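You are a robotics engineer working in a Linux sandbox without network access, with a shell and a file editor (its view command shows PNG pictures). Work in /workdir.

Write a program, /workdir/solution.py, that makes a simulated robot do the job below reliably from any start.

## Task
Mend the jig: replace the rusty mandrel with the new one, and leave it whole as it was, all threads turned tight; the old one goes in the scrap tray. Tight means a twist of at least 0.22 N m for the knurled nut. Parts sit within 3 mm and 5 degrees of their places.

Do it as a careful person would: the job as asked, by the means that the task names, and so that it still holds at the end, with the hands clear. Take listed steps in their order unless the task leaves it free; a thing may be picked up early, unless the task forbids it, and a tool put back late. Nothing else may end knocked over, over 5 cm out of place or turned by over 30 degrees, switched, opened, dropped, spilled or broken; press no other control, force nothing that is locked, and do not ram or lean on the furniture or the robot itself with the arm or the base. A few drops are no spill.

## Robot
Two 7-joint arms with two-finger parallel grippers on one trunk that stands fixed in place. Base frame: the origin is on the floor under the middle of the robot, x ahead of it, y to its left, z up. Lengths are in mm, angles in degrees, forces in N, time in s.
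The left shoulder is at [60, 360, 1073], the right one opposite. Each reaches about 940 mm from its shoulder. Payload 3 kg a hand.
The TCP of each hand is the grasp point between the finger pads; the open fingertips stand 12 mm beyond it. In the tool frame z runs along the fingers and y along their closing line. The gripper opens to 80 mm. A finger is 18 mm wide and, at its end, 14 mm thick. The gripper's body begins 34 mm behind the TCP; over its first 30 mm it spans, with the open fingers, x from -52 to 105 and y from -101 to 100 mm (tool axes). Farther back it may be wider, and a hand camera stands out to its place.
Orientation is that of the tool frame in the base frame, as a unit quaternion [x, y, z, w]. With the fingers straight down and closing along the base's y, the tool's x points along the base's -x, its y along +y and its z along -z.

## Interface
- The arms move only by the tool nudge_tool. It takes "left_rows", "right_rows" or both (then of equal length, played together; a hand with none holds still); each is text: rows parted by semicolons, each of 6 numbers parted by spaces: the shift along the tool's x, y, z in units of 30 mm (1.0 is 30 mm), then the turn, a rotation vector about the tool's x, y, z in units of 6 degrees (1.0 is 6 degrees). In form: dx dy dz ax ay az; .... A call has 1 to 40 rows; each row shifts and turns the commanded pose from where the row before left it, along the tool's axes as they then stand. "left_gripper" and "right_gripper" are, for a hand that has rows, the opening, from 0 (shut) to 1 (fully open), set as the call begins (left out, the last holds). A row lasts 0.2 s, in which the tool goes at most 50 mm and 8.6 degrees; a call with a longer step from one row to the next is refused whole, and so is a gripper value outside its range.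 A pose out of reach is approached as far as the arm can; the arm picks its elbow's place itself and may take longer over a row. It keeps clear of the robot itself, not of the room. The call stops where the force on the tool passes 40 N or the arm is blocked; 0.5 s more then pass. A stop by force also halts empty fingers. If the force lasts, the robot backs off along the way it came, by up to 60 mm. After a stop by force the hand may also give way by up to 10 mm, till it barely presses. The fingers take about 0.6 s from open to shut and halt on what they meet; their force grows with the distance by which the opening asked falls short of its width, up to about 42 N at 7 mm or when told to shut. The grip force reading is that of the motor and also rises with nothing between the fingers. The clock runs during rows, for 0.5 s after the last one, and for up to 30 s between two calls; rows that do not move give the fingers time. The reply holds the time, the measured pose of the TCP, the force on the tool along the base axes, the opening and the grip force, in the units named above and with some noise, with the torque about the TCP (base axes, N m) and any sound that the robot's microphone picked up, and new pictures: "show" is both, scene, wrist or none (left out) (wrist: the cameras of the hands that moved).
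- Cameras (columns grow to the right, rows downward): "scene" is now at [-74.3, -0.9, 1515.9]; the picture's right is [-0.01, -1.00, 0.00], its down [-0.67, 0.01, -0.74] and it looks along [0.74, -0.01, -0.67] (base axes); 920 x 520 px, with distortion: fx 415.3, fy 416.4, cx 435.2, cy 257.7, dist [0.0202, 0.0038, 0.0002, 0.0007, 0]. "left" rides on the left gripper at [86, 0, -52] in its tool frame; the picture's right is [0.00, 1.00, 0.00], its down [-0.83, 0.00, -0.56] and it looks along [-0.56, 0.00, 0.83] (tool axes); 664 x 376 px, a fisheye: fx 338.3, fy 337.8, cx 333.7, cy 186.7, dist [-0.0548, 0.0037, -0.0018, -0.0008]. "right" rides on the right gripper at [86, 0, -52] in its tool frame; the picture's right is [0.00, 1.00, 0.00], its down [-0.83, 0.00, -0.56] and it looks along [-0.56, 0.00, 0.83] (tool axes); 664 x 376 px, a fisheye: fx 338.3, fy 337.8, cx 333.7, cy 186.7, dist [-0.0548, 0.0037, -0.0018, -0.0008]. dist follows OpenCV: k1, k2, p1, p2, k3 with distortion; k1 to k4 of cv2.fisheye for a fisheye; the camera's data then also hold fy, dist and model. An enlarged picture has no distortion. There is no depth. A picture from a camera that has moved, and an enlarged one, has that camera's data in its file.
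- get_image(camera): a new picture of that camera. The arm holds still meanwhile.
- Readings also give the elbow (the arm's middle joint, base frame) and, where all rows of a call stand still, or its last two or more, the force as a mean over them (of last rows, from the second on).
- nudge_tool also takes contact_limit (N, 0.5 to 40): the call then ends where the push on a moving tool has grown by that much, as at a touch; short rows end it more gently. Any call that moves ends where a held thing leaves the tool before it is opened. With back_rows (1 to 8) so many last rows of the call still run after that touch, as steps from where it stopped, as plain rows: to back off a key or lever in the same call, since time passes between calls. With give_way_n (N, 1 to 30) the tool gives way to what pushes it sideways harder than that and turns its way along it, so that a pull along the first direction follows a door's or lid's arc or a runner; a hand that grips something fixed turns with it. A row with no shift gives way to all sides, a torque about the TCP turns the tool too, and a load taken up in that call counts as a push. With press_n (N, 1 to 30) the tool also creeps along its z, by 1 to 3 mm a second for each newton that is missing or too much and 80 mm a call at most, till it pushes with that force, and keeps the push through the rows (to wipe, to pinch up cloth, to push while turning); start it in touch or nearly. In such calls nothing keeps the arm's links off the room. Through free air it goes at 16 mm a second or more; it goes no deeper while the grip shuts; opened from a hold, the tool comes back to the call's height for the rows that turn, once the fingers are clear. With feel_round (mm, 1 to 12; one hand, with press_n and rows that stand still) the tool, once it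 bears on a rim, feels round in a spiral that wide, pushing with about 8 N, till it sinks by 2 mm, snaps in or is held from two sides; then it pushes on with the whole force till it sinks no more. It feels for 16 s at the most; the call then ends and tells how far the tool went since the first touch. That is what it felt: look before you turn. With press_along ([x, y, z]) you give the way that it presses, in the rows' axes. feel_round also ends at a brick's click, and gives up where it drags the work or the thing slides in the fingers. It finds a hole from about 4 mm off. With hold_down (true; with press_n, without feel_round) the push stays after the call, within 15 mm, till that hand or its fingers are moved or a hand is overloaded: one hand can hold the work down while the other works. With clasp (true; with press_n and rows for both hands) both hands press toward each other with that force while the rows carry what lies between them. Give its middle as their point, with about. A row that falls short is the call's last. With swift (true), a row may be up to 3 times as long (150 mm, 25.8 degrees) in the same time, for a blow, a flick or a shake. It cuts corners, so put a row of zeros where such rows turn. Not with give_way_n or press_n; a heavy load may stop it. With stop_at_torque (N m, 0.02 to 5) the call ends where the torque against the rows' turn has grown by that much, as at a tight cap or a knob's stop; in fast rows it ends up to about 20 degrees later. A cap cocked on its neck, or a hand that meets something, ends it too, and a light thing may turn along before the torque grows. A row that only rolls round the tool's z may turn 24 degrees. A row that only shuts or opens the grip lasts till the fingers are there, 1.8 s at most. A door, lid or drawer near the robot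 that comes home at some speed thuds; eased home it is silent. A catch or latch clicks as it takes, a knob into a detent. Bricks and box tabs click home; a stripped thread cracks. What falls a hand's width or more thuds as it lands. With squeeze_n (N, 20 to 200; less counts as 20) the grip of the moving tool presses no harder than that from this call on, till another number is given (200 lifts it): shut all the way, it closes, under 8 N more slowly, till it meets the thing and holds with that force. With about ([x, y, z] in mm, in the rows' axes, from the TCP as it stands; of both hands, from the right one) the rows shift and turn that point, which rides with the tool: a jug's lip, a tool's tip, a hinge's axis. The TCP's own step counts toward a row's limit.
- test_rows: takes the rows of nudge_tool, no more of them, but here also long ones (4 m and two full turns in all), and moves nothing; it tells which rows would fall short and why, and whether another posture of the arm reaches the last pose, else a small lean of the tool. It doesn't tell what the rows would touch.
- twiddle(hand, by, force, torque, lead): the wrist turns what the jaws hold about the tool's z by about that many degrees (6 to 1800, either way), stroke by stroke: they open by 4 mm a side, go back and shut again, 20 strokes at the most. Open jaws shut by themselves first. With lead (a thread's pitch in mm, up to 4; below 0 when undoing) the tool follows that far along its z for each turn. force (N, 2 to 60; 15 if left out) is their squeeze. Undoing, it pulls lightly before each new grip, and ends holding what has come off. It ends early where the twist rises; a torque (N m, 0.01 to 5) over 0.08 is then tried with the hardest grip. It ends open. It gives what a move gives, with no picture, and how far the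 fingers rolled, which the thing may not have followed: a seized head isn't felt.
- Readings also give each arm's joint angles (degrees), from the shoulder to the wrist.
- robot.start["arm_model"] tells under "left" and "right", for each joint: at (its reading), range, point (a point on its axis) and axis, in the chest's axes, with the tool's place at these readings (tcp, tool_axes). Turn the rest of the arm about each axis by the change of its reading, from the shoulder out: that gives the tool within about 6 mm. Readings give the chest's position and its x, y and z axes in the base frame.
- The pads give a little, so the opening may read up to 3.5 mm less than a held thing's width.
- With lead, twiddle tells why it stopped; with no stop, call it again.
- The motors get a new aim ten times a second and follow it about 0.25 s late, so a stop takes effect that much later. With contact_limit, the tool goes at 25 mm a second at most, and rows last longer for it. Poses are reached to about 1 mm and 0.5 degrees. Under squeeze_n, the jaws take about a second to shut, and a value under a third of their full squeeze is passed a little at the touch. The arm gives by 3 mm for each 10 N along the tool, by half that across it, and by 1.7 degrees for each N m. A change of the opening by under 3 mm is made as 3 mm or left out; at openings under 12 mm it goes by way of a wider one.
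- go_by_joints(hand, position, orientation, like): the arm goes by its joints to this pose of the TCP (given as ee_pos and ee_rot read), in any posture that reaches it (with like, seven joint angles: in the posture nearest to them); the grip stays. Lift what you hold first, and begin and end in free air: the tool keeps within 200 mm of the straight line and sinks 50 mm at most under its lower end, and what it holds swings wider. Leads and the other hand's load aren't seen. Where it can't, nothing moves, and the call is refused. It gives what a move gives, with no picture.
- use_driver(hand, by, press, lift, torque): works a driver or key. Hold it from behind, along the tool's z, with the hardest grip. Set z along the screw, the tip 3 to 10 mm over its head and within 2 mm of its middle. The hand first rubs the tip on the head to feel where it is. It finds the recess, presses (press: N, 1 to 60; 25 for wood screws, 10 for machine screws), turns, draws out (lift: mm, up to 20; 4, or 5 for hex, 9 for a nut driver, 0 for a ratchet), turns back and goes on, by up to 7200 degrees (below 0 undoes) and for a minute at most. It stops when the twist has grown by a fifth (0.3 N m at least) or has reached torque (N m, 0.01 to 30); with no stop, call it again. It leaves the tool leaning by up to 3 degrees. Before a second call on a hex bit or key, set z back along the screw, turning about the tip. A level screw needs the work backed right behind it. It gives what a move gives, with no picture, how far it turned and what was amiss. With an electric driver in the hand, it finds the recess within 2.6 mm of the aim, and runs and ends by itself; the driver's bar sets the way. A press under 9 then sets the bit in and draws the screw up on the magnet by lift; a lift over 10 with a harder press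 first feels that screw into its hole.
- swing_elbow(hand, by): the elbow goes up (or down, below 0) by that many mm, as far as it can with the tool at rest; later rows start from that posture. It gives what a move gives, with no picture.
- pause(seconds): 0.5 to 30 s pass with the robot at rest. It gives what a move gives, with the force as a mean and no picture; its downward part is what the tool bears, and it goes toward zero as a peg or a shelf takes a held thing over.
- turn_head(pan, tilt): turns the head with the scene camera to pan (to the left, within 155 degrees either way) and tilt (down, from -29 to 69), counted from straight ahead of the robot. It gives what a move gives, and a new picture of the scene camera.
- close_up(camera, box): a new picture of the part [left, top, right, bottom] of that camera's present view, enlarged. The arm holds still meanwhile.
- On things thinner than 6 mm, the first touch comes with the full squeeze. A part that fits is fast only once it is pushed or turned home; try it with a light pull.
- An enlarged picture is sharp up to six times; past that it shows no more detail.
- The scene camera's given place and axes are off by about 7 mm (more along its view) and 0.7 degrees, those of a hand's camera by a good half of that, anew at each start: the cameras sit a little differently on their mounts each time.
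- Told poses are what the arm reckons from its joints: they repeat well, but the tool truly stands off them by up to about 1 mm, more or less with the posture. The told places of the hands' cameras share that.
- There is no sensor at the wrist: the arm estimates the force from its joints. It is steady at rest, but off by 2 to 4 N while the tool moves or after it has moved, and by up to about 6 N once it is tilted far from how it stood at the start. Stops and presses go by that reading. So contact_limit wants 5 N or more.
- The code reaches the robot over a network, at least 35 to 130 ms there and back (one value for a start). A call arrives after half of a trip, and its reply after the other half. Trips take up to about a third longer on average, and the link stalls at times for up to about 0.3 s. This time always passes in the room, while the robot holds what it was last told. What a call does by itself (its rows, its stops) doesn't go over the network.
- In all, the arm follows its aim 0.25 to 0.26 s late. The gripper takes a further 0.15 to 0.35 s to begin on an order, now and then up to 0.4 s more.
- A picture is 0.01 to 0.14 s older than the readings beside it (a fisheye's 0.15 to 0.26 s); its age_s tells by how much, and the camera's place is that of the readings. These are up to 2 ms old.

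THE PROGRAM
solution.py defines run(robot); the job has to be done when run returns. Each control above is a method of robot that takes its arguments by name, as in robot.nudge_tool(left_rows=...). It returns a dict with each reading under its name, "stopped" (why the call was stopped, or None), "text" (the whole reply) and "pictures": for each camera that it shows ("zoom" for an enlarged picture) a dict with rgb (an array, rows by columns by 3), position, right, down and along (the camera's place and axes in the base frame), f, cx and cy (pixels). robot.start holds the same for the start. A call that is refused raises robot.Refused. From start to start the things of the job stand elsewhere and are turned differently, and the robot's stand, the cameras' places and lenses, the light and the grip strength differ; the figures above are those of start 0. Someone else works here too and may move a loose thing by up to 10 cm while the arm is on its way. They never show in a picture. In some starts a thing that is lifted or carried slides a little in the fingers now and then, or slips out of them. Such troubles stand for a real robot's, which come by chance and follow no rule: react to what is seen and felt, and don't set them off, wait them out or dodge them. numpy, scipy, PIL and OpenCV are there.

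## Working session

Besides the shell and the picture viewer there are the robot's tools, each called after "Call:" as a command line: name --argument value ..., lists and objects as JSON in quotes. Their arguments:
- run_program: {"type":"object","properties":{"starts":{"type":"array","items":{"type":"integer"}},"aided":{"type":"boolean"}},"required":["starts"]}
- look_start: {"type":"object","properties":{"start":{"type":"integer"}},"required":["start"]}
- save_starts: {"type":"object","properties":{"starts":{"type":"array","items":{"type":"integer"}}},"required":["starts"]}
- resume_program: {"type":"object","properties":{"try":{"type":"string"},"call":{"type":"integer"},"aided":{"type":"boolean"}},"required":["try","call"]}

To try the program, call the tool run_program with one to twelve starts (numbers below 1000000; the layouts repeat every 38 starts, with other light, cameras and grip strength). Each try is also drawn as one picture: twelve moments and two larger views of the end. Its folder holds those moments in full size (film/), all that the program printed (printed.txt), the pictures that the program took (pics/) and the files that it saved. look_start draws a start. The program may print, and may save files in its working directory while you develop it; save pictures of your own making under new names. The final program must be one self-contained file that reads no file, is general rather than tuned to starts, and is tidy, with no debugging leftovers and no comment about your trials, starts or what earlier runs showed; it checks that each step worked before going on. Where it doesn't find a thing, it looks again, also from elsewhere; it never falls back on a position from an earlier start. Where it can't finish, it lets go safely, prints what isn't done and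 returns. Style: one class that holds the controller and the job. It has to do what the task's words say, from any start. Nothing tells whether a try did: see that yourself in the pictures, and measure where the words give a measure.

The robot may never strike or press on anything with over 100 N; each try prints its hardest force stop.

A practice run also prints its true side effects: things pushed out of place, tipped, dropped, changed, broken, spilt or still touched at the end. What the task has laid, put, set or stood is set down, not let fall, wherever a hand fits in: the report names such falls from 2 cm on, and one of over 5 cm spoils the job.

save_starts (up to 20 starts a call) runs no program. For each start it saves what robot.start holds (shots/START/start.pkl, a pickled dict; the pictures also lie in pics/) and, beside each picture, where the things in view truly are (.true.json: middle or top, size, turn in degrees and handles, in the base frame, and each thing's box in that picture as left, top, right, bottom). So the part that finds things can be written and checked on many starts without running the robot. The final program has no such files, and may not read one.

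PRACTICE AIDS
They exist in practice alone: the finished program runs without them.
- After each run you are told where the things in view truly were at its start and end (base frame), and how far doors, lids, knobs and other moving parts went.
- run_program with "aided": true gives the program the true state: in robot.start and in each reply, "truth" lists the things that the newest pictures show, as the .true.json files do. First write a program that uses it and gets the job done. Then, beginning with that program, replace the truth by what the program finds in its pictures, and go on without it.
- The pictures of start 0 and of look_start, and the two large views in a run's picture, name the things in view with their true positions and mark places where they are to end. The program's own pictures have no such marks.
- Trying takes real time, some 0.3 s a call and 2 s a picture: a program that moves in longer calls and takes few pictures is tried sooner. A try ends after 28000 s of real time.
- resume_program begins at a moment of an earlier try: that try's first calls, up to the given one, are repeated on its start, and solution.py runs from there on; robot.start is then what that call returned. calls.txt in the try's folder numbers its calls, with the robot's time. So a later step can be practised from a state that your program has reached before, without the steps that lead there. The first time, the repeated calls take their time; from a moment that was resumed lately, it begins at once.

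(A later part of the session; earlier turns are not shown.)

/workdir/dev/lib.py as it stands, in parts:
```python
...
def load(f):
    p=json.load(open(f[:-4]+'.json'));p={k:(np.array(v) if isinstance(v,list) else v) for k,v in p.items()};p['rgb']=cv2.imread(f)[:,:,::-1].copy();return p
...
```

Call:
run_program --starts '[226,227,3011,4127,5233,6349,7451,8563,9677,10781,11897,12907]' --aided false

```text
start 226: the program ran to its end; ended at 584 s after 290 calls; force stops 1, the hardest at 40 N; side effects: none; picture: runs/060_start226/film.png
truly, at the start (base frame, mm): new mandrel middle [750.0, -285.0, 798.0], turned -101.0 degrees; paper rest middle [785.0, -80.0, 782.0], turned -90.0 degrees; knurled nut middle [785.0, -80.0, 764.0], turned -90.0 degrees; rusty mandrel middle [785.0, -80.0, 810.0], turned -90.0 degrees; scrap tray top [800.0, 170.0, 724.0], turned -73.0 degrees; scrap tray middle [800.0, 170.0, 735.0], turned -73.0 degrees; mandrel holder middle [779.0, -290.0, 735.0], turned -101.0 degrees
truly, at the end (base frame, mm): new mandrel middle [785.0, -80.0, 810.0], turned -97.0 degrees; paper rest middle [785.0, -81.0, 782.0], turned -91.0 degrees; knurled nut middle [785.0, -80.0, 764.0], turned -90.0 degrees; rusty mandrel middle [802.0, 172.0, 730.0], turned 106.0 degrees; scrap tray top [800.0, 170.0, 724.0], turned -73.0 degrees; top plate middle [680.0, 530.0, 732.0], turned -90.0 degrees; mandrel holder middle [779.0, -290.0, 735.0], turned -101.0 degrees; catch tray middle [795.0, 485.0, 731.0], turned -90.0 degrees; thumb nut middle [655.0, 637.0, 728.0], turned -90.0 degrees; hand wheel middle [787.0, 610.0, 747.0], turned 112.0 degrees; thumb nut middle [713.0, 637.0, 728.0], turned -90.0 degrees; scrap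 tray middle [800.0, 170.0, 735.0], turned -73.0 degrees; steel roller middle [850.0, 602.0, 743.0], turned 5.0 degrees; thumb nut middle [655.0, 695.0, 728.0], turned -90.0 degrees; thumb nut middle [713.0, 695.0, 728.0], turned -90.0 degrees; roller rest middle [845.0, 610.0, 732.0], turned -90.0 degrees
490 s: the paper rest is not where it was expected
The jig is mended, and the rusty mandrel lies in the scrap tray.

start 227: the program ran to its end; ended at 481 s after 247 calls; force stops 1, the hardest at 40 N; side effects: none; picture: runs/060_start227/film.png
truly, at the start (base frame, mm): new mandrel middle [702.0, -299.0, 798.0], turned -101.0 degrees; paper rest middle [735.0, -80.0, 782.0], turned -90.0 degrees; knurled nut middle [735.0, -80.0, 764.0], turned -90.0 degrees; rusty mandrel middle [735.0, -80.0, 810.0], turned -90.0 degrees; scrap tray top [731.0, 101.0, 724.0], turned -102.0 degrees; mandrel holder middle [731.0, -305.0, 735.0], turned -101.0 degrees; scrap tray middle [731.0, 101.0, 735.0], turned -102.0 degrees
truly, at the end (base frame, mm): new mandrel middle [735.0, -80.0, 810.0], turned -95.0 degrees; paper rest middle [735.0, -80.0, 782.0], turned -90.0 degrees; knurled nut middle [735.0, -80.0, 764.0], turned -50.0 degrees; rusty mandrel middle [732.0, 101.0, 730.0], turned 86.0 degrees; scrap tray top [732.0, 102.0, 724.0], turned -102.0 degrees; mandrel holder middle [731.0, -305.0, 735.0], turned -101.0 degrees; top plate middle [630.0, 530.0, 732.0], turned -90.0 degrees; catch tray middle [745.0, 485.0, 731.0], turned -90.0 degrees; hand wheel middle [737.0, 610.0, 747.0], turned 112.0 degrees; thumb nut middle [605.0, 637.0, 728.0], turned -90.0 degrees; thumb nut middle [663.0, 637.0, 728.0], turned -90.0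 degrees; steel roller middle [800.0, 602.0, 743.0], turned 5.0 degrees; roller rest middle [795.0, 610.0, 732.0], turned -90.0 degrees; scrap tray middle [732.0, 102.0, 735.0], turned -102.0 degrees; thumb nut middle [605.0, 695.0, 728.0], turned -90.0 degrees; brass roller middle [857.0, 610.0, 745.0], turned 0.0 degrees
The jig is mended, and the rusty mandrel lies in the scrap tray.

start 3011: the program ran to its end; ended at 495 s after 266 calls; force stops 3, the hardest at 40 N; side effects: none; picture: runs/060_start3011/film.png
truly, at the start (base frame, mm): new mandrel middle [794.0, -221.0, 798.0], turned -85.0 degrees; paper rest middle [785.0, -80.0, 782.0], turned -90.0 degrees; knurled nut middle [785.0, -80.0, 764.0], turned -90.0 degrees; rusty mandrel middle [785.0, -80.0, 810.0], turned -90.0 degrees; scrap tray top [816.0, 199.0, 724.0], turned -74.0 degrees; scrap tray middle [816.0, 199.0, 735.0], turned -74.0 degrees
truly, at the end (base frame, mm): new mandrel middle [785.0, -80.0, 810.0], turned -76.0 degrees; paper rest middle [785.0, -80.0, 782.0], turned -90.0 degrees; knurled nut middle [785.0, -80.0, 764.0], turned -155.0 degrees; rusty mandrel middle [815.0, 200.0, 730.0], turned -75.0 degrees; scrap tray top [816.0, 199.0, 724.0], turned -74.0 degrees; top plate middle [680.0, 530.0, 732.0], turned -90.0 degrees; catch tray middle [795.0, 485.0, 731.0], turned -90.0 degrees; mandrel holder middle [824.0, -218.0, 735.0], turned -85.0 degrees; thumb nut middle [655.0, 637.0, 728.0], turned -90.0 degrees; scrap tray middle [816.0, 199.0, 735.0], turned -74.0 degrees; hand wheel middle [787.0, 610.0, 747.0], turned 112.0 degrees; thumb nut middle [713.0, 637.0, 728.0], turned -90.0 degrees; steel roller middle [850.0, 602.0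, 743.0], turned 5.0 degrees; thumb nut middle [655.0, 695.0, 728.0], turned -90.0 degrees; thumb nut middle [713.0, 695.0, 728.0], turned -90.0 degrees; roller rest middle [845.0, 610.0, 732.0], turned -90.0 degrees
The jig is mended, and the rusty mandrel lies in the scrap tray.

start 4127: the program ran to its end; ended at 495 s after 263 calls; force stops 1, the hardest at 40 N; side effects: none; picture: runs/060_start4127/film.png
truly, at the start (base frame, mm): new mandrel middle [613.0, -274.0, 798.0], turned -58.0 degrees; paper rest middle [735.0, -80.0, 782.0], turned -90.0 degrees; knurled nut middle [735.0, -80.0, 764.0], turned -90.0 degrees; rusty mandrel middle [735.0, -80.0, 810.0], turned -90.0 degrees; scrap tray top [705.0, 73.0, 724.0], turned -94.0 degrees; mandrel holder middle [639.0, -258.0, 735.0], turned -58.0 degrees; scrap tray middle [705.0, 73.0, 735.0], turned -94.0 degrees
truly, at the end (base frame, mm): new mandrel middle [735.0, -80.0, 810.0], turned -48.0 degrees; paper rest middle [735.0, -81.0, 782.0], turned -90.0 degrees; knurled nut middle [735.0, -80.0, 764.0], turned -24.0 degrees; rusty mandrel middle [706.0, 72.0, 730.0], turned 85.0 degrees; scrap tray top [705.0, 77.0, 724.0], turned -94.0 degrees; mandrel holder middle [638.0, -258.0, 735.0], turned -58.0 degrees; top plate middle [630.0, 530.0, 732.0], turned -90.0 degrees; catch tray middle [745.0, 485.0, 731.0], turned -90.0 degrees; hand wheel middle [737.0, 610.0, 747.0], turned 112.0 degrees; thumb nut middle [605.0, 637.0, 728.0], turned -90.0 degrees; thumb nut middle [663.0, 637.0, 728.0], turned -90.0 degrees; steel roller middle [800.0, 602.0, 743.0], turned 5.0 degrees; roller rest middle [795.0, 610.0, 732.0], turned -90.0 degrees; thumb nut middle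 [605.0, 695.0, 728.0], turned -90.0 degrees; brass roller middle [857.0, 610.0, 745.0], turned 0.0 degrees; scrap tray middle [705.0, 77.0, 735.0], turned -94.0 degrees
The jig is mended, and the rusty mandrel lies in the scrap tray.

start 5233: the program ran to its end; ended at 525 s after 274 calls; force stops 0; side effects: none; picture: runs/060_start5233/film.png
truly, at the start (base frame, mm): new mandrel middle [671.0, -259.0, 798.0], turned -95.0 degrees; paper rest middle [735.0, -30.0, 782.0], turned -90.0 degrees; knurled nut middle [735.0, -30.0, 764.0], turned -90.0 degrees; rusty mandrel middle [735.0, -30.0, 810.0], turned -90.0 degrees; scrap tray top [721.0, 206.0, 724.0], turned -56.0 degrees; mandrel holder middle [701.0, -262.0, 735.0], turned -95.0 degrees; scrap tray middle [721.0, 206.0, 735.0], turned -56.0 degrees
truly, at the end (base frame, mm): new mandrel middle [735.0, -30.0, 810.0], turned -45.0 degrees; paper rest middle [735.0, -30.0, 782.0], turned -90.0 degrees; knurled nut middle [735.0, -30.0, 764.0], turned -62.0 degrees; rusty mandrel middle [724.0, 207.0, 730.0], turned 123.0 degrees; scrap tray top [722.0, 206.0, 724.0], turned -56.0 degrees; mandrel holder middle [701.0, -262.0, 735.0], turned -95.0 degrees; catch tray middle [745.0, 535.0, 731.0], turned -90.0 degrees; scrap tray middle [722.0, 206.0, 735.0], turned -56.0 degrees; top plate middle [630.0, 580.0, 732.0], turned -90.0 degrees; hand wheel middle [737.0, 660.0, 747.0], turned 112.0 degrees; thumb nut middle [605.0, 687.0, 728.0], turned -90.0 degrees; thumb nut middle [663.0, 687.0, 728.0], turned -90.0 degrees; steel roller middle [800.0, 652.0, 743.0], turned 5.0 degrees; roller rest middle [795.0, 660.0, 732.0], turned -90.0 degrees
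The jig is mended, and the rusty mandrel lies in the scrap tray.

start 6349: the program ran to its end; ended at 564 s after 310 calls; force stops 3, the hardest at 41 N; side effects: none; picture: runs/060_start6349/film.png
truly, at the start (base frame, mm): new mandrel middle [693.0, -205.0, 798.0], turned -99.0 degrees; paper rest middle [735.0, -30.0, 782.0], turned -90.0 degrees; knurled nut middle [735.0, -30.0, 764.0], turned -90.0 degrees; rusty mandrel middle [735.0, -30.0, 810.0], turned -90.0 degrees; scrap tray top [723.0, 214.0, 724.0], turned -86.0 degrees; scrap tray middle [723.0, 214.0, 735.0], turned -86.0 degrees; mandrel holder middle [723.0, -210.0, 735.0], turned -99.0 degrees
truly, at the end (base frame, mm): new mandrel middle [735.0, -30.0, 810.0], turned -89.0 degrees; paper rest middle [735.0, -30.0, 782.0], turned -90.0 degrees; knurled nut middle [735.0, -30.0, 764.0], turned -26.0 degrees; rusty mandrel middle [727.0, 214.0, 730.0], turned 95.0 degrees; scrap tray top [723.0, 214.0, 724.0], turned -86.0 degrees; mandrel holder middle [723.0, -210.0, 735.0], turned -99.0 degrees; scrap tray middle [723.0, 214.0, 735.0], turned -86.0 degrees; catch tray middle [745.0, 535.0, 731.0], turned -90.0 degrees; top plate middle [630.0, 580.0, 732.0], turned -90.0 degrees; hand wheel middle [737.0, 660.0, 747.0], turned 112.0 degrees; thumb nut middle [605.0, 687.0, 728.0], turned -90.0 degrees; thumb nut middle [663.0, 687.0, 728.0], turned -90.0 degrees; steel roller middle [800.0, 652.0, 743.0], turned 5.0 degrees; roller rest middle [795.0, 660.0, 732.0], turned -90.0 degrees
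The jig is mended, and the rusty mandrel lies in the scrap tray.

start 7451: the program ran to its end; ended at 535 s after 272 calls; force stops 0; side effects: none; picture: runs/060_start7451/film.png
truly, at the start (base frame, mm): new mandrel middle [693.0, -205.0, 798.0], turned -99.0 degrees; paper rest middle [735.0, -30.0, 782.0], turned -90.0 degrees; knurled nut middle [735.0, -30.0, 764.0], turned -90.0 degrees; rusty mandrel middle [735.0, -30.0, 810.0], turned -90.0 degrees; scrap tray top [723.0, 214.0, 724.0], turned -86.0 degrees; scrap tray middle [723.0, 214.0, 735.0], turned -86.0 degrees; mandrel holder middle [723.0, -210.0, 735.0], turned -99.0 degrees; catch tray middle [745.0, 535.0, 731.0], turned -90.0 degrees
truly, at the end (base frame, mm): new mandrel middle [735.0, -30.0, 810.0], turned -90.0 degrees; paper rest middle [735.0, -30.0, 782.0], turned -90.0 degrees; knurled nut middle [735.0, -30.0, 764.0], turned -31.0 degrees; rusty mandrel middle [724.0, 215.0, 730.0], turned 93.0 degrees; scrap tray top [723.0, 214.0, 724.0], turned -86.0 degrees; mandrel holder middle [722.0, -210.0, 735.0], turned -99.0 degrees; scrap tray middle [723.0, 214.0, 735.0], turned -86.0 degrees; catch tray middle [745.0, 535.0, 731.0], turned -90.0 degrees; top plate middle [630.0, 580.0, 732.0], turned -90.0 degrees; hand wheel middle [737.0, 660.0, 747.0], turned 112.0 degrees; thumb nut middle [605.0, 687.0, 728.0], turned -90.0 degrees; thumb nut middle [663.0, 687.0, 728.0], turned -90.0 degrees; steel roller middle [800.0, 652.0, 743.0], turned 5.0 degrees; roller rest middle [795.0, 660.0, 732.0], turned -90.0 degrees
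The jig is mended, and the rusty mandrel lies in the scrap tray.

start 8563: the program ran to its end; ended at 634 s after 297 calls; force stops 0; side effects: none; picture: runs/060_start8563/film.png
truly, at the start (base frame, mm): new mandrel middle [754.0, -233.0, 798.0], turned -107.0 degrees; paper rest middle [735.0, -30.0, 782.0], turned -90.0 degrees; knurled nut middle [735.0, -30.0, 764.0], turned -90.0 degrees; rusty mandrel middle [735.0, -30.0, 810.0], turned -90.0 degrees; scrap tray top [746.0, 136.0, 724.0], turned -114.0 degrees; scrap tray middle [746.0, 136.0, 735.0], turned -114.0 degrees; mandrel holder middle [782.0, -242.0, 735.0], turned -107.0 degrees
truly, at the end (base frame, mm): new mandrel middle [735.0, -30.0, 810.0], turned -87.0 degrees; paper rest middle [735.0, -31.0, 782.0], turned -90.0 degrees; knurled nut middle [735.0, -30.0, 764.0], turned -76.0 degrees; rusty mandrel middle [745.0, 135.0, 730.0], turned -99.0 degrees; scrap tray top [746.0, 139.0, 724.0], turned -113.0 degrees; catch tray middle [745.0, 535.0, 731.0], turned -90.0 degrees; mandrel holder middle [782.0, -242.0, 735.0], turned -107.0 degrees; top plate middle [630.0, 580.0, 732.0], turned -90.0 degrees; scrap tray middle [746.0, 139.0, 735.0], turned -113.0 degrees; hand wheel middle [737.0, 660.0, 747.0], turned 112.0 degrees; thumb nut middle [605.0, 687.0, 728.0], turned -90.0 degrees; thumb nut middle [663.0, 687.0, 728.0], turned -90.0 degrees; steel roller middle [800.0, 652.0, 743.0], turned 5.0 degrees; roller rest middle [795.0, 660.0, 732.0], turned -90.0 degrees
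60 s: the paper rest slipped out of the fingers
249 s: the knurled nut slipped out of the fingers
The jig is mended, and the rusty mandrel lies in the scrap tray.

start 9677: the program ran to its end; ended at 616 s after 300 calls; force stops 0; side effects: none; picture: runs/060_start9677/film.png
truly, at the start (base frame, mm): new mandrel middle [771.0, -209.0, 798.0], turned -110.0 degrees; paper rest middle [735.0, -30.0, 782.0], turned -90.0 degrees; knurled nut middle [735.0, -30.0, 764.0], turned -90.0 degrees; rusty mandrel middle [735.0, -30.0, 810.0], turned -90.0 degrees; scrap tray top [696.0, 222.0, 724.0], turned -97.0 degrees; scrap tray middle [696.0, 222.0, 735.0], turned -97.0 degrees; mandrel holder middle [799.0, -219.0, 735.0], turned -110.0 degrees
truly, at the end (base frame, mm): new mandrel middle [735.0, -30.0, 810.0], turned -136.0 degrees; paper rest middle [735.0, -30.0, 782.0], turned -90.0 degrees; knurled nut middle [735.0, -30.0, 764.0], turned -59.0 degrees; rusty mandrel middle [696.0, 221.0, 730.0], turned -97.0 degrees; scrap tray top [696.0, 221.0, 724.0], turned -97.0 degrees; scrap tray middle [696.0, 221.0, 735.0], turned -97.0 degrees; catch tray middle [745.0, 535.0, 731.0], turned -90.0 degrees; top plate middle [630.0, 580.0, 732.0], turned -90.0 degrees; mandrel holder middle [798.0, -219.0, 735.0], turned -110.0 degrees; hand wheel middle [737.0, 660.0, 747.0], turned 112.0 degrees; thumb nut middle [605.0, 687.0, 728.0], turned -90.0 degrees; thumb nut middle [663.0, 687.0, 728.0], turned -90.0 degrees; steel roller middle [800.0, 652.0, 743.0], turned 5.0 degrees; roller rest middle [795.0, 660.0, 732.0], turned -90.0 degrees
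196 s: the knurled nut slipped out of the fingers
360 s: the knurled nut is not where it was expected
The jig is mended, and the rusty mandrel lies in the scrap tray.

start 10781: the program ran to its end; ended at 538 s after 272 calls; force stops 1, the hardest at 40 N; side effects: none; picture: runs/060_start10781/film.png
truly, at the start (base frame, mm): new mandrel middle [671.0, -259.0, 798.0], turned -95.0 degrees; paper rest middle [735.0, -30.0, 782.0], turned -90.0 degrees; knurled nut middle [735.0, -30.0, 764.0], turned -90.0 degrees; rusty mandrel middle [735.0, -30.0, 810.0], turned -90.0 degrees; scrap tray top [721.0, 205.0, 724.0], turned -56.0 degrees; scrap tray middle [721.0, 205.0, 735.0], turned -56.0 degrees; mandrel holder middle [701.0, -262.0, 735.0], turned -95.0 degrees; leaflet middle [957.0, 108.0, 853.0], turned -88.0 degrees; catch tray middle [745.0, 535.0, 731.0], turned -90.0 degrees
truly, at the end (base frame, mm): new mandrel middle [735.0, -30.0, 810.0], turned -51.0 degrees; paper rest middle [735.0, -31.0, 782.0], turned -90.0 degrees; knurled nut middle [735.0, -30.0, 764.0], turned -178.0 degrees; rusty mandrel middle [723.0, 206.0, 730.0], turned 124.0 degrees; scrap tray top [721.0, 205.0, 724.0], turned -56.0 degrees; mandrel holder middle [701.0, -262.0, 735.0], turned -95.0 degrees; catch tray middle [745.0, 535.0, 731.0], turned -90.0 degrees; scrap tray middle [721.0, 205.0, 735.0], turned -56.0 degrees; top plate middle [630.0, 580.0, 732.0], turned -90.0 degrees; hand wheel middle [737.0, 660.0, 747.0], turned 112.0 degrees; thumb nut middle [605.0, 687.0, 728.0], turned -90.0 degrees; thumb nut middle [663.0, 687.0, 728.0], turned -90.0 degrees; steel roller middle [800.0, 652.0, 743.0], turned 5.0 degrees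; roller rest middle [795.0, 660.0, 732.0], turned -90.0 degrees
70 s: the paper rest slipped out of the fingers
The jig is mended, and the rusty mandrel lies in the scrap tray.

start 11897: the program ran to its end; ended at 599 s after 302 calls; force stops 0; side effects: none; picture: runs/060_start11897/film.png
truly, at the start (base frame, mm): new mandrel middle [693.0, -205.0, 798.0], turned -99.0 degrees; paper rest middle [735.0, -30.0, 782.0], turned -90.0 degrees; knurled nut middle [735.0, -30.0, 764.0], turned -90.0 degrees; rusty mandrel middle [735.0, -30.0, 810.0], turned -90.0 degrees; scrap tray top [723.0, 214.0, 724.0], turned -86.0 degrees; mandrel holder middle [723.0, -210.0, 735.0], turned -99.0 degrees; scrap tray middle [723.0, 214.0, 735.0], turned -86.0 degrees
truly, at the end (base frame, mm): new mandrel middle [735.0, -30.0, 810.0], turned -89.0 degrees; paper rest middle [735.0, -31.0, 782.0], turned -90.0 degrees; knurled nut middle [735.0, -30.0, 764.0], turned -9.0 degrees; rusty mandrel middle [725.0, 215.0, 730.0], turned 95.0 degrees; scrap tray top [723.0, 214.0, 724.0], turned -86.0 degrees; mandrel holder middle [723.0, -210.0, 735.0], turned -99.0 degrees; scrap tray middle [723.0, 214.0, 735.0], turned -86.0 degrees; catch tray middle [745.0, 535.0, 731.0], turned -90.0 degrees; top plate middle [630.0, 580.0, 732.0], turned -90.0 degrees; hand wheel middle [737.0, 660.0, 747.0], turned 112.0 degrees; thumb nut middle [605.0, 687.0, 728.0], turned -90.0 degrees; thumb nut middle [663.0, 687.0, 728.0], turned -90.0 degrees; steel roller middle [800.0, 652.0, 743.0], turned 5.0 degrees; roller rest middle [795.0, 660.0, 732.0], turned -90.0 degrees
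288 s: the knurled nut slipped out of the fingers
The jig is mended, and the rusty mandrel lies in the scrap tray.

start 12907: the program ran to its end; ended at 548 s after 280 calls; force stops 0; side effects: none; picture: runs/060_start12907/film.png
truly, at the start (base frame, mm): new mandrel middle [771.0, -209.0, 798.0], turned -110.0 degrees; paper rest middle [735.0, -30.0, 782.0], turned -90.0 degrees; knurled nut middle [735.0, -30.0, 764.0], turned -90.0 degrees; rusty mandrel middle [735.0, -30.0, 810.0], turned -90.0 degrees; scrap tray top [696.0, 222.0, 724.0], turned -97.0 degrees; mandrel holder middle [799.0, -219.0, 735.0], turned -110.0 degrees; scrap tray middle [696.0, 222.0, 735.0], turned -97.0 degrees
truly, at the end (base frame, mm): new mandrel middle [735.0, -30.0, 810.0], turned -135.0 degrees; paper rest middle [735.0, -31.0, 782.0], turned -90.0 degrees; knurled nut middle [735.0, -30.0, 764.0], turned 45.0 degrees; rusty mandrel middle [694.0, 223.0, 730.0], turned -94.0 degrees; scrap tray top [696.0, 222.0, 724.0], turned -97.0 degrees; scrap tray middle [696.0, 222.0, 735.0], turned -97.0 degrees; catch tray middle [745.0, 535.0, 731.0], turned -90.0 degrees; top plate middle [630.0, 580.0, 732.0], turned -90.0 degrees; mandrel holder middle [799.0, -219.0, 735.0], turned -110.0 degrees; hand wheel middle [737.0, 660.0, 747.0], turned 112.0 degrees; thumb nut middle [605.0, 687.0, 728.0], turned -90.0 degrees; thumb nut middle [663.0, 687.0, 728.0], turned -90.0 degrees; steel roller middle [800.0, 652.0, 743.0], turned 5.0 degrees; roller rest middle [795.0, 660.0, 732.0], turned -90.0 degrees
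The jig is mended, and the rusty mandrel lies in the scrap tray.
```

```bash
cd /workdir && cmp solution.py runs/060_start12907/solution.py && echo "final file is the one tried" && python - <<'E'
import glob,json,cv2,numpy as np,collections,re
ends={3011:(785,-80),4127:(735,-80),5233:(735,-30),6349:(735,-30),7451:(735,-30),8563:(735,-30),9677:(735,-30),10781:(735,-30),11897:(735,-30),12907:(735,-30)}
tiles=[]
for s,(x,y) in ends.items():
    f=sorted(glob.glob(f'runs/060_start{s}/pics/*_zoom.png'))[-1]; im=cv2.imread(f); j=json.load(open(f[:-3]+'json'))
    R=np.array([j['right'],j['down'],j['along']]); P=np.array([[x+dx,y+dy,z] for dx in(-130,110) for dy in(-270,320) for z in (720,)]+[[x,y,890]])
    q=(P-j['position'])@R.T; u=q[:,:2]/q[:,2:]*j.get('f',j.get('fx'))+(j['cx'],j['cy'])
    a=np.maximum(u.min(0),0).astype(int); b=u.max(0).astype(int)
    t=cv2.resize(im[a[1]:b[1],a[0]:b[0]],(620,280),interpolation=cv2.INTER_CUBIC); cv2.putText(t,str(s),(5,22),0,.7,(0,255,255),2); tiles.append(t)
cv2.imwrite('/tmp/ends.jpg',np.vstack([np.hstack(tiles[k:k+2]) for k in range(0,10,2)]))
c=collections.Counter(); n=collections.Counter(); runs=[d for r in ('051','052','056','060') for d in glob.glob(f'runs/{r}_start*')]
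for d in runs:
    L=[re.sub(r'^\d+ s: ','',l.strip()) for l in open(d+'/printed.txt') if l.strip()]
    c.update(L); n['slip']+=any('slipped' in l for l in L); n['moved']+=any('not where' in l for l in L)
print(len(runs),n); [print(v,k) for k,v in c.most_common()]
E
```

```text
final file is the one tried
48 Counter({'slip': 13, 'moved': 6})
48 The jig is mended, and the rusty mandrel lies in the scrap tray.
10 the paper rest slipped out of the fingers
7 the knurled nut slipped out of the fingers
5 the paper rest is not where it was expected
2 the knurled nut needs another grip
2 the rusty mandrel slipped out of the fingers
2 the right hand did not get to its goal (it fell short)
1 no hand can take the paper rest
1 something is in the way of the grip on the paper rest
1 the knurled nut is not where it was expected
```

View /tmp/ends.jpg

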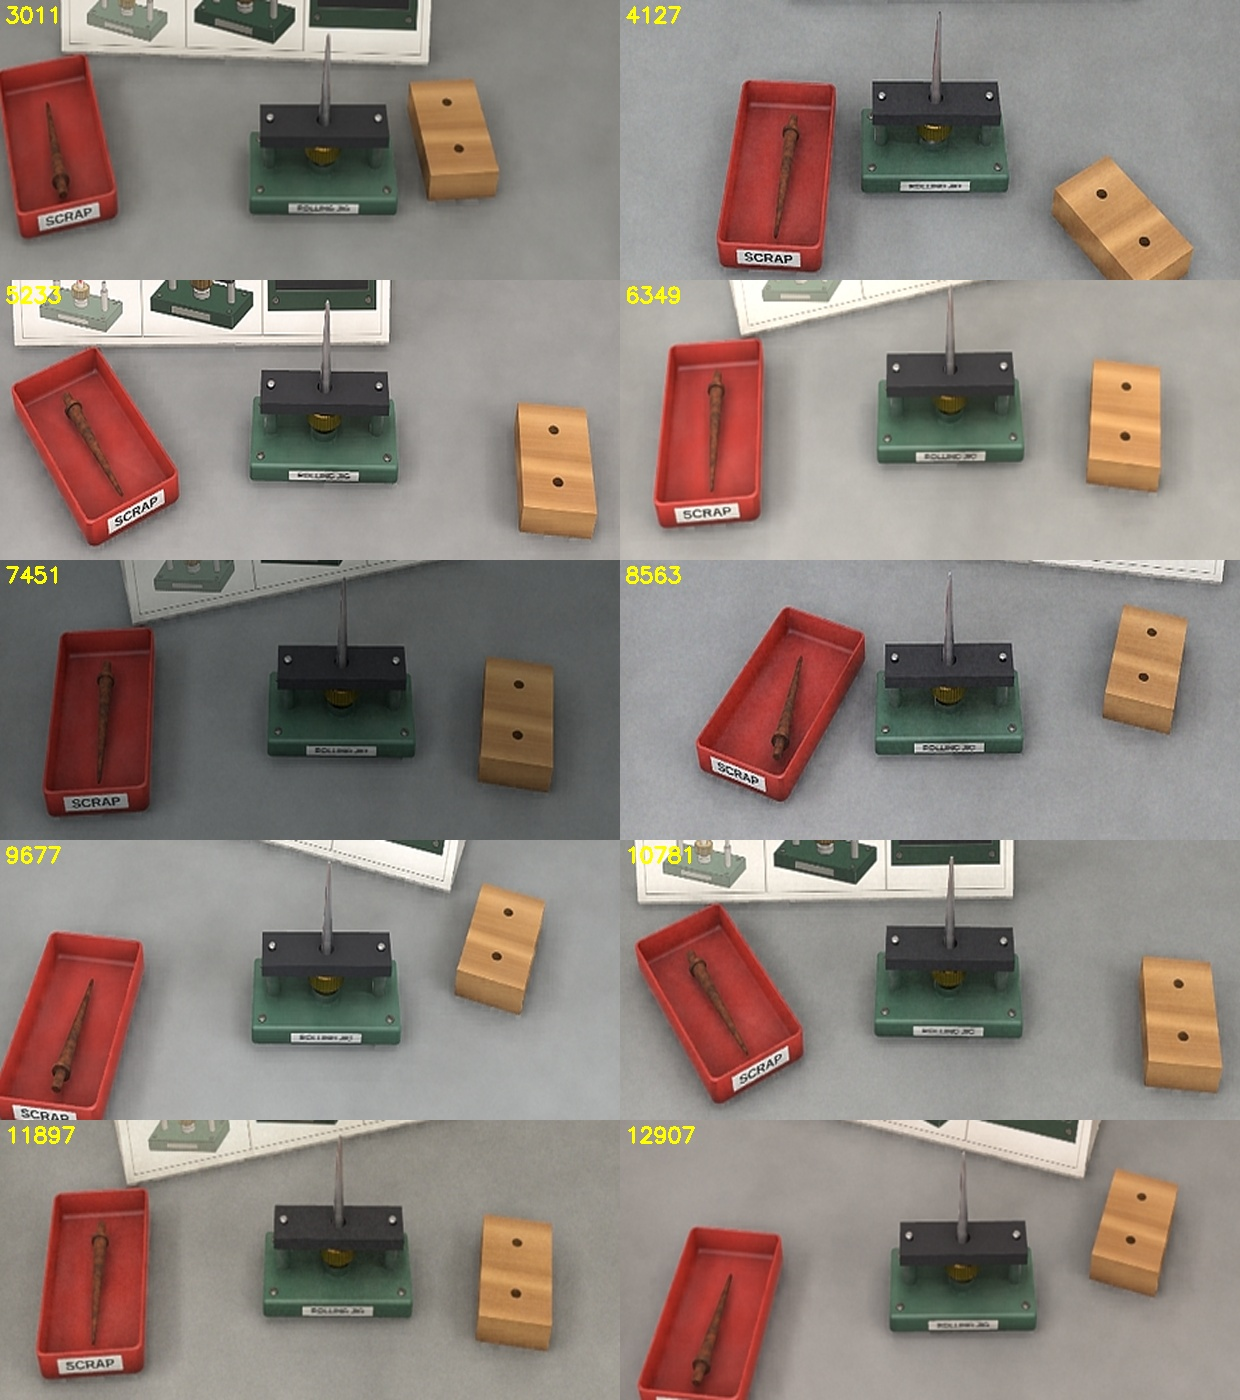

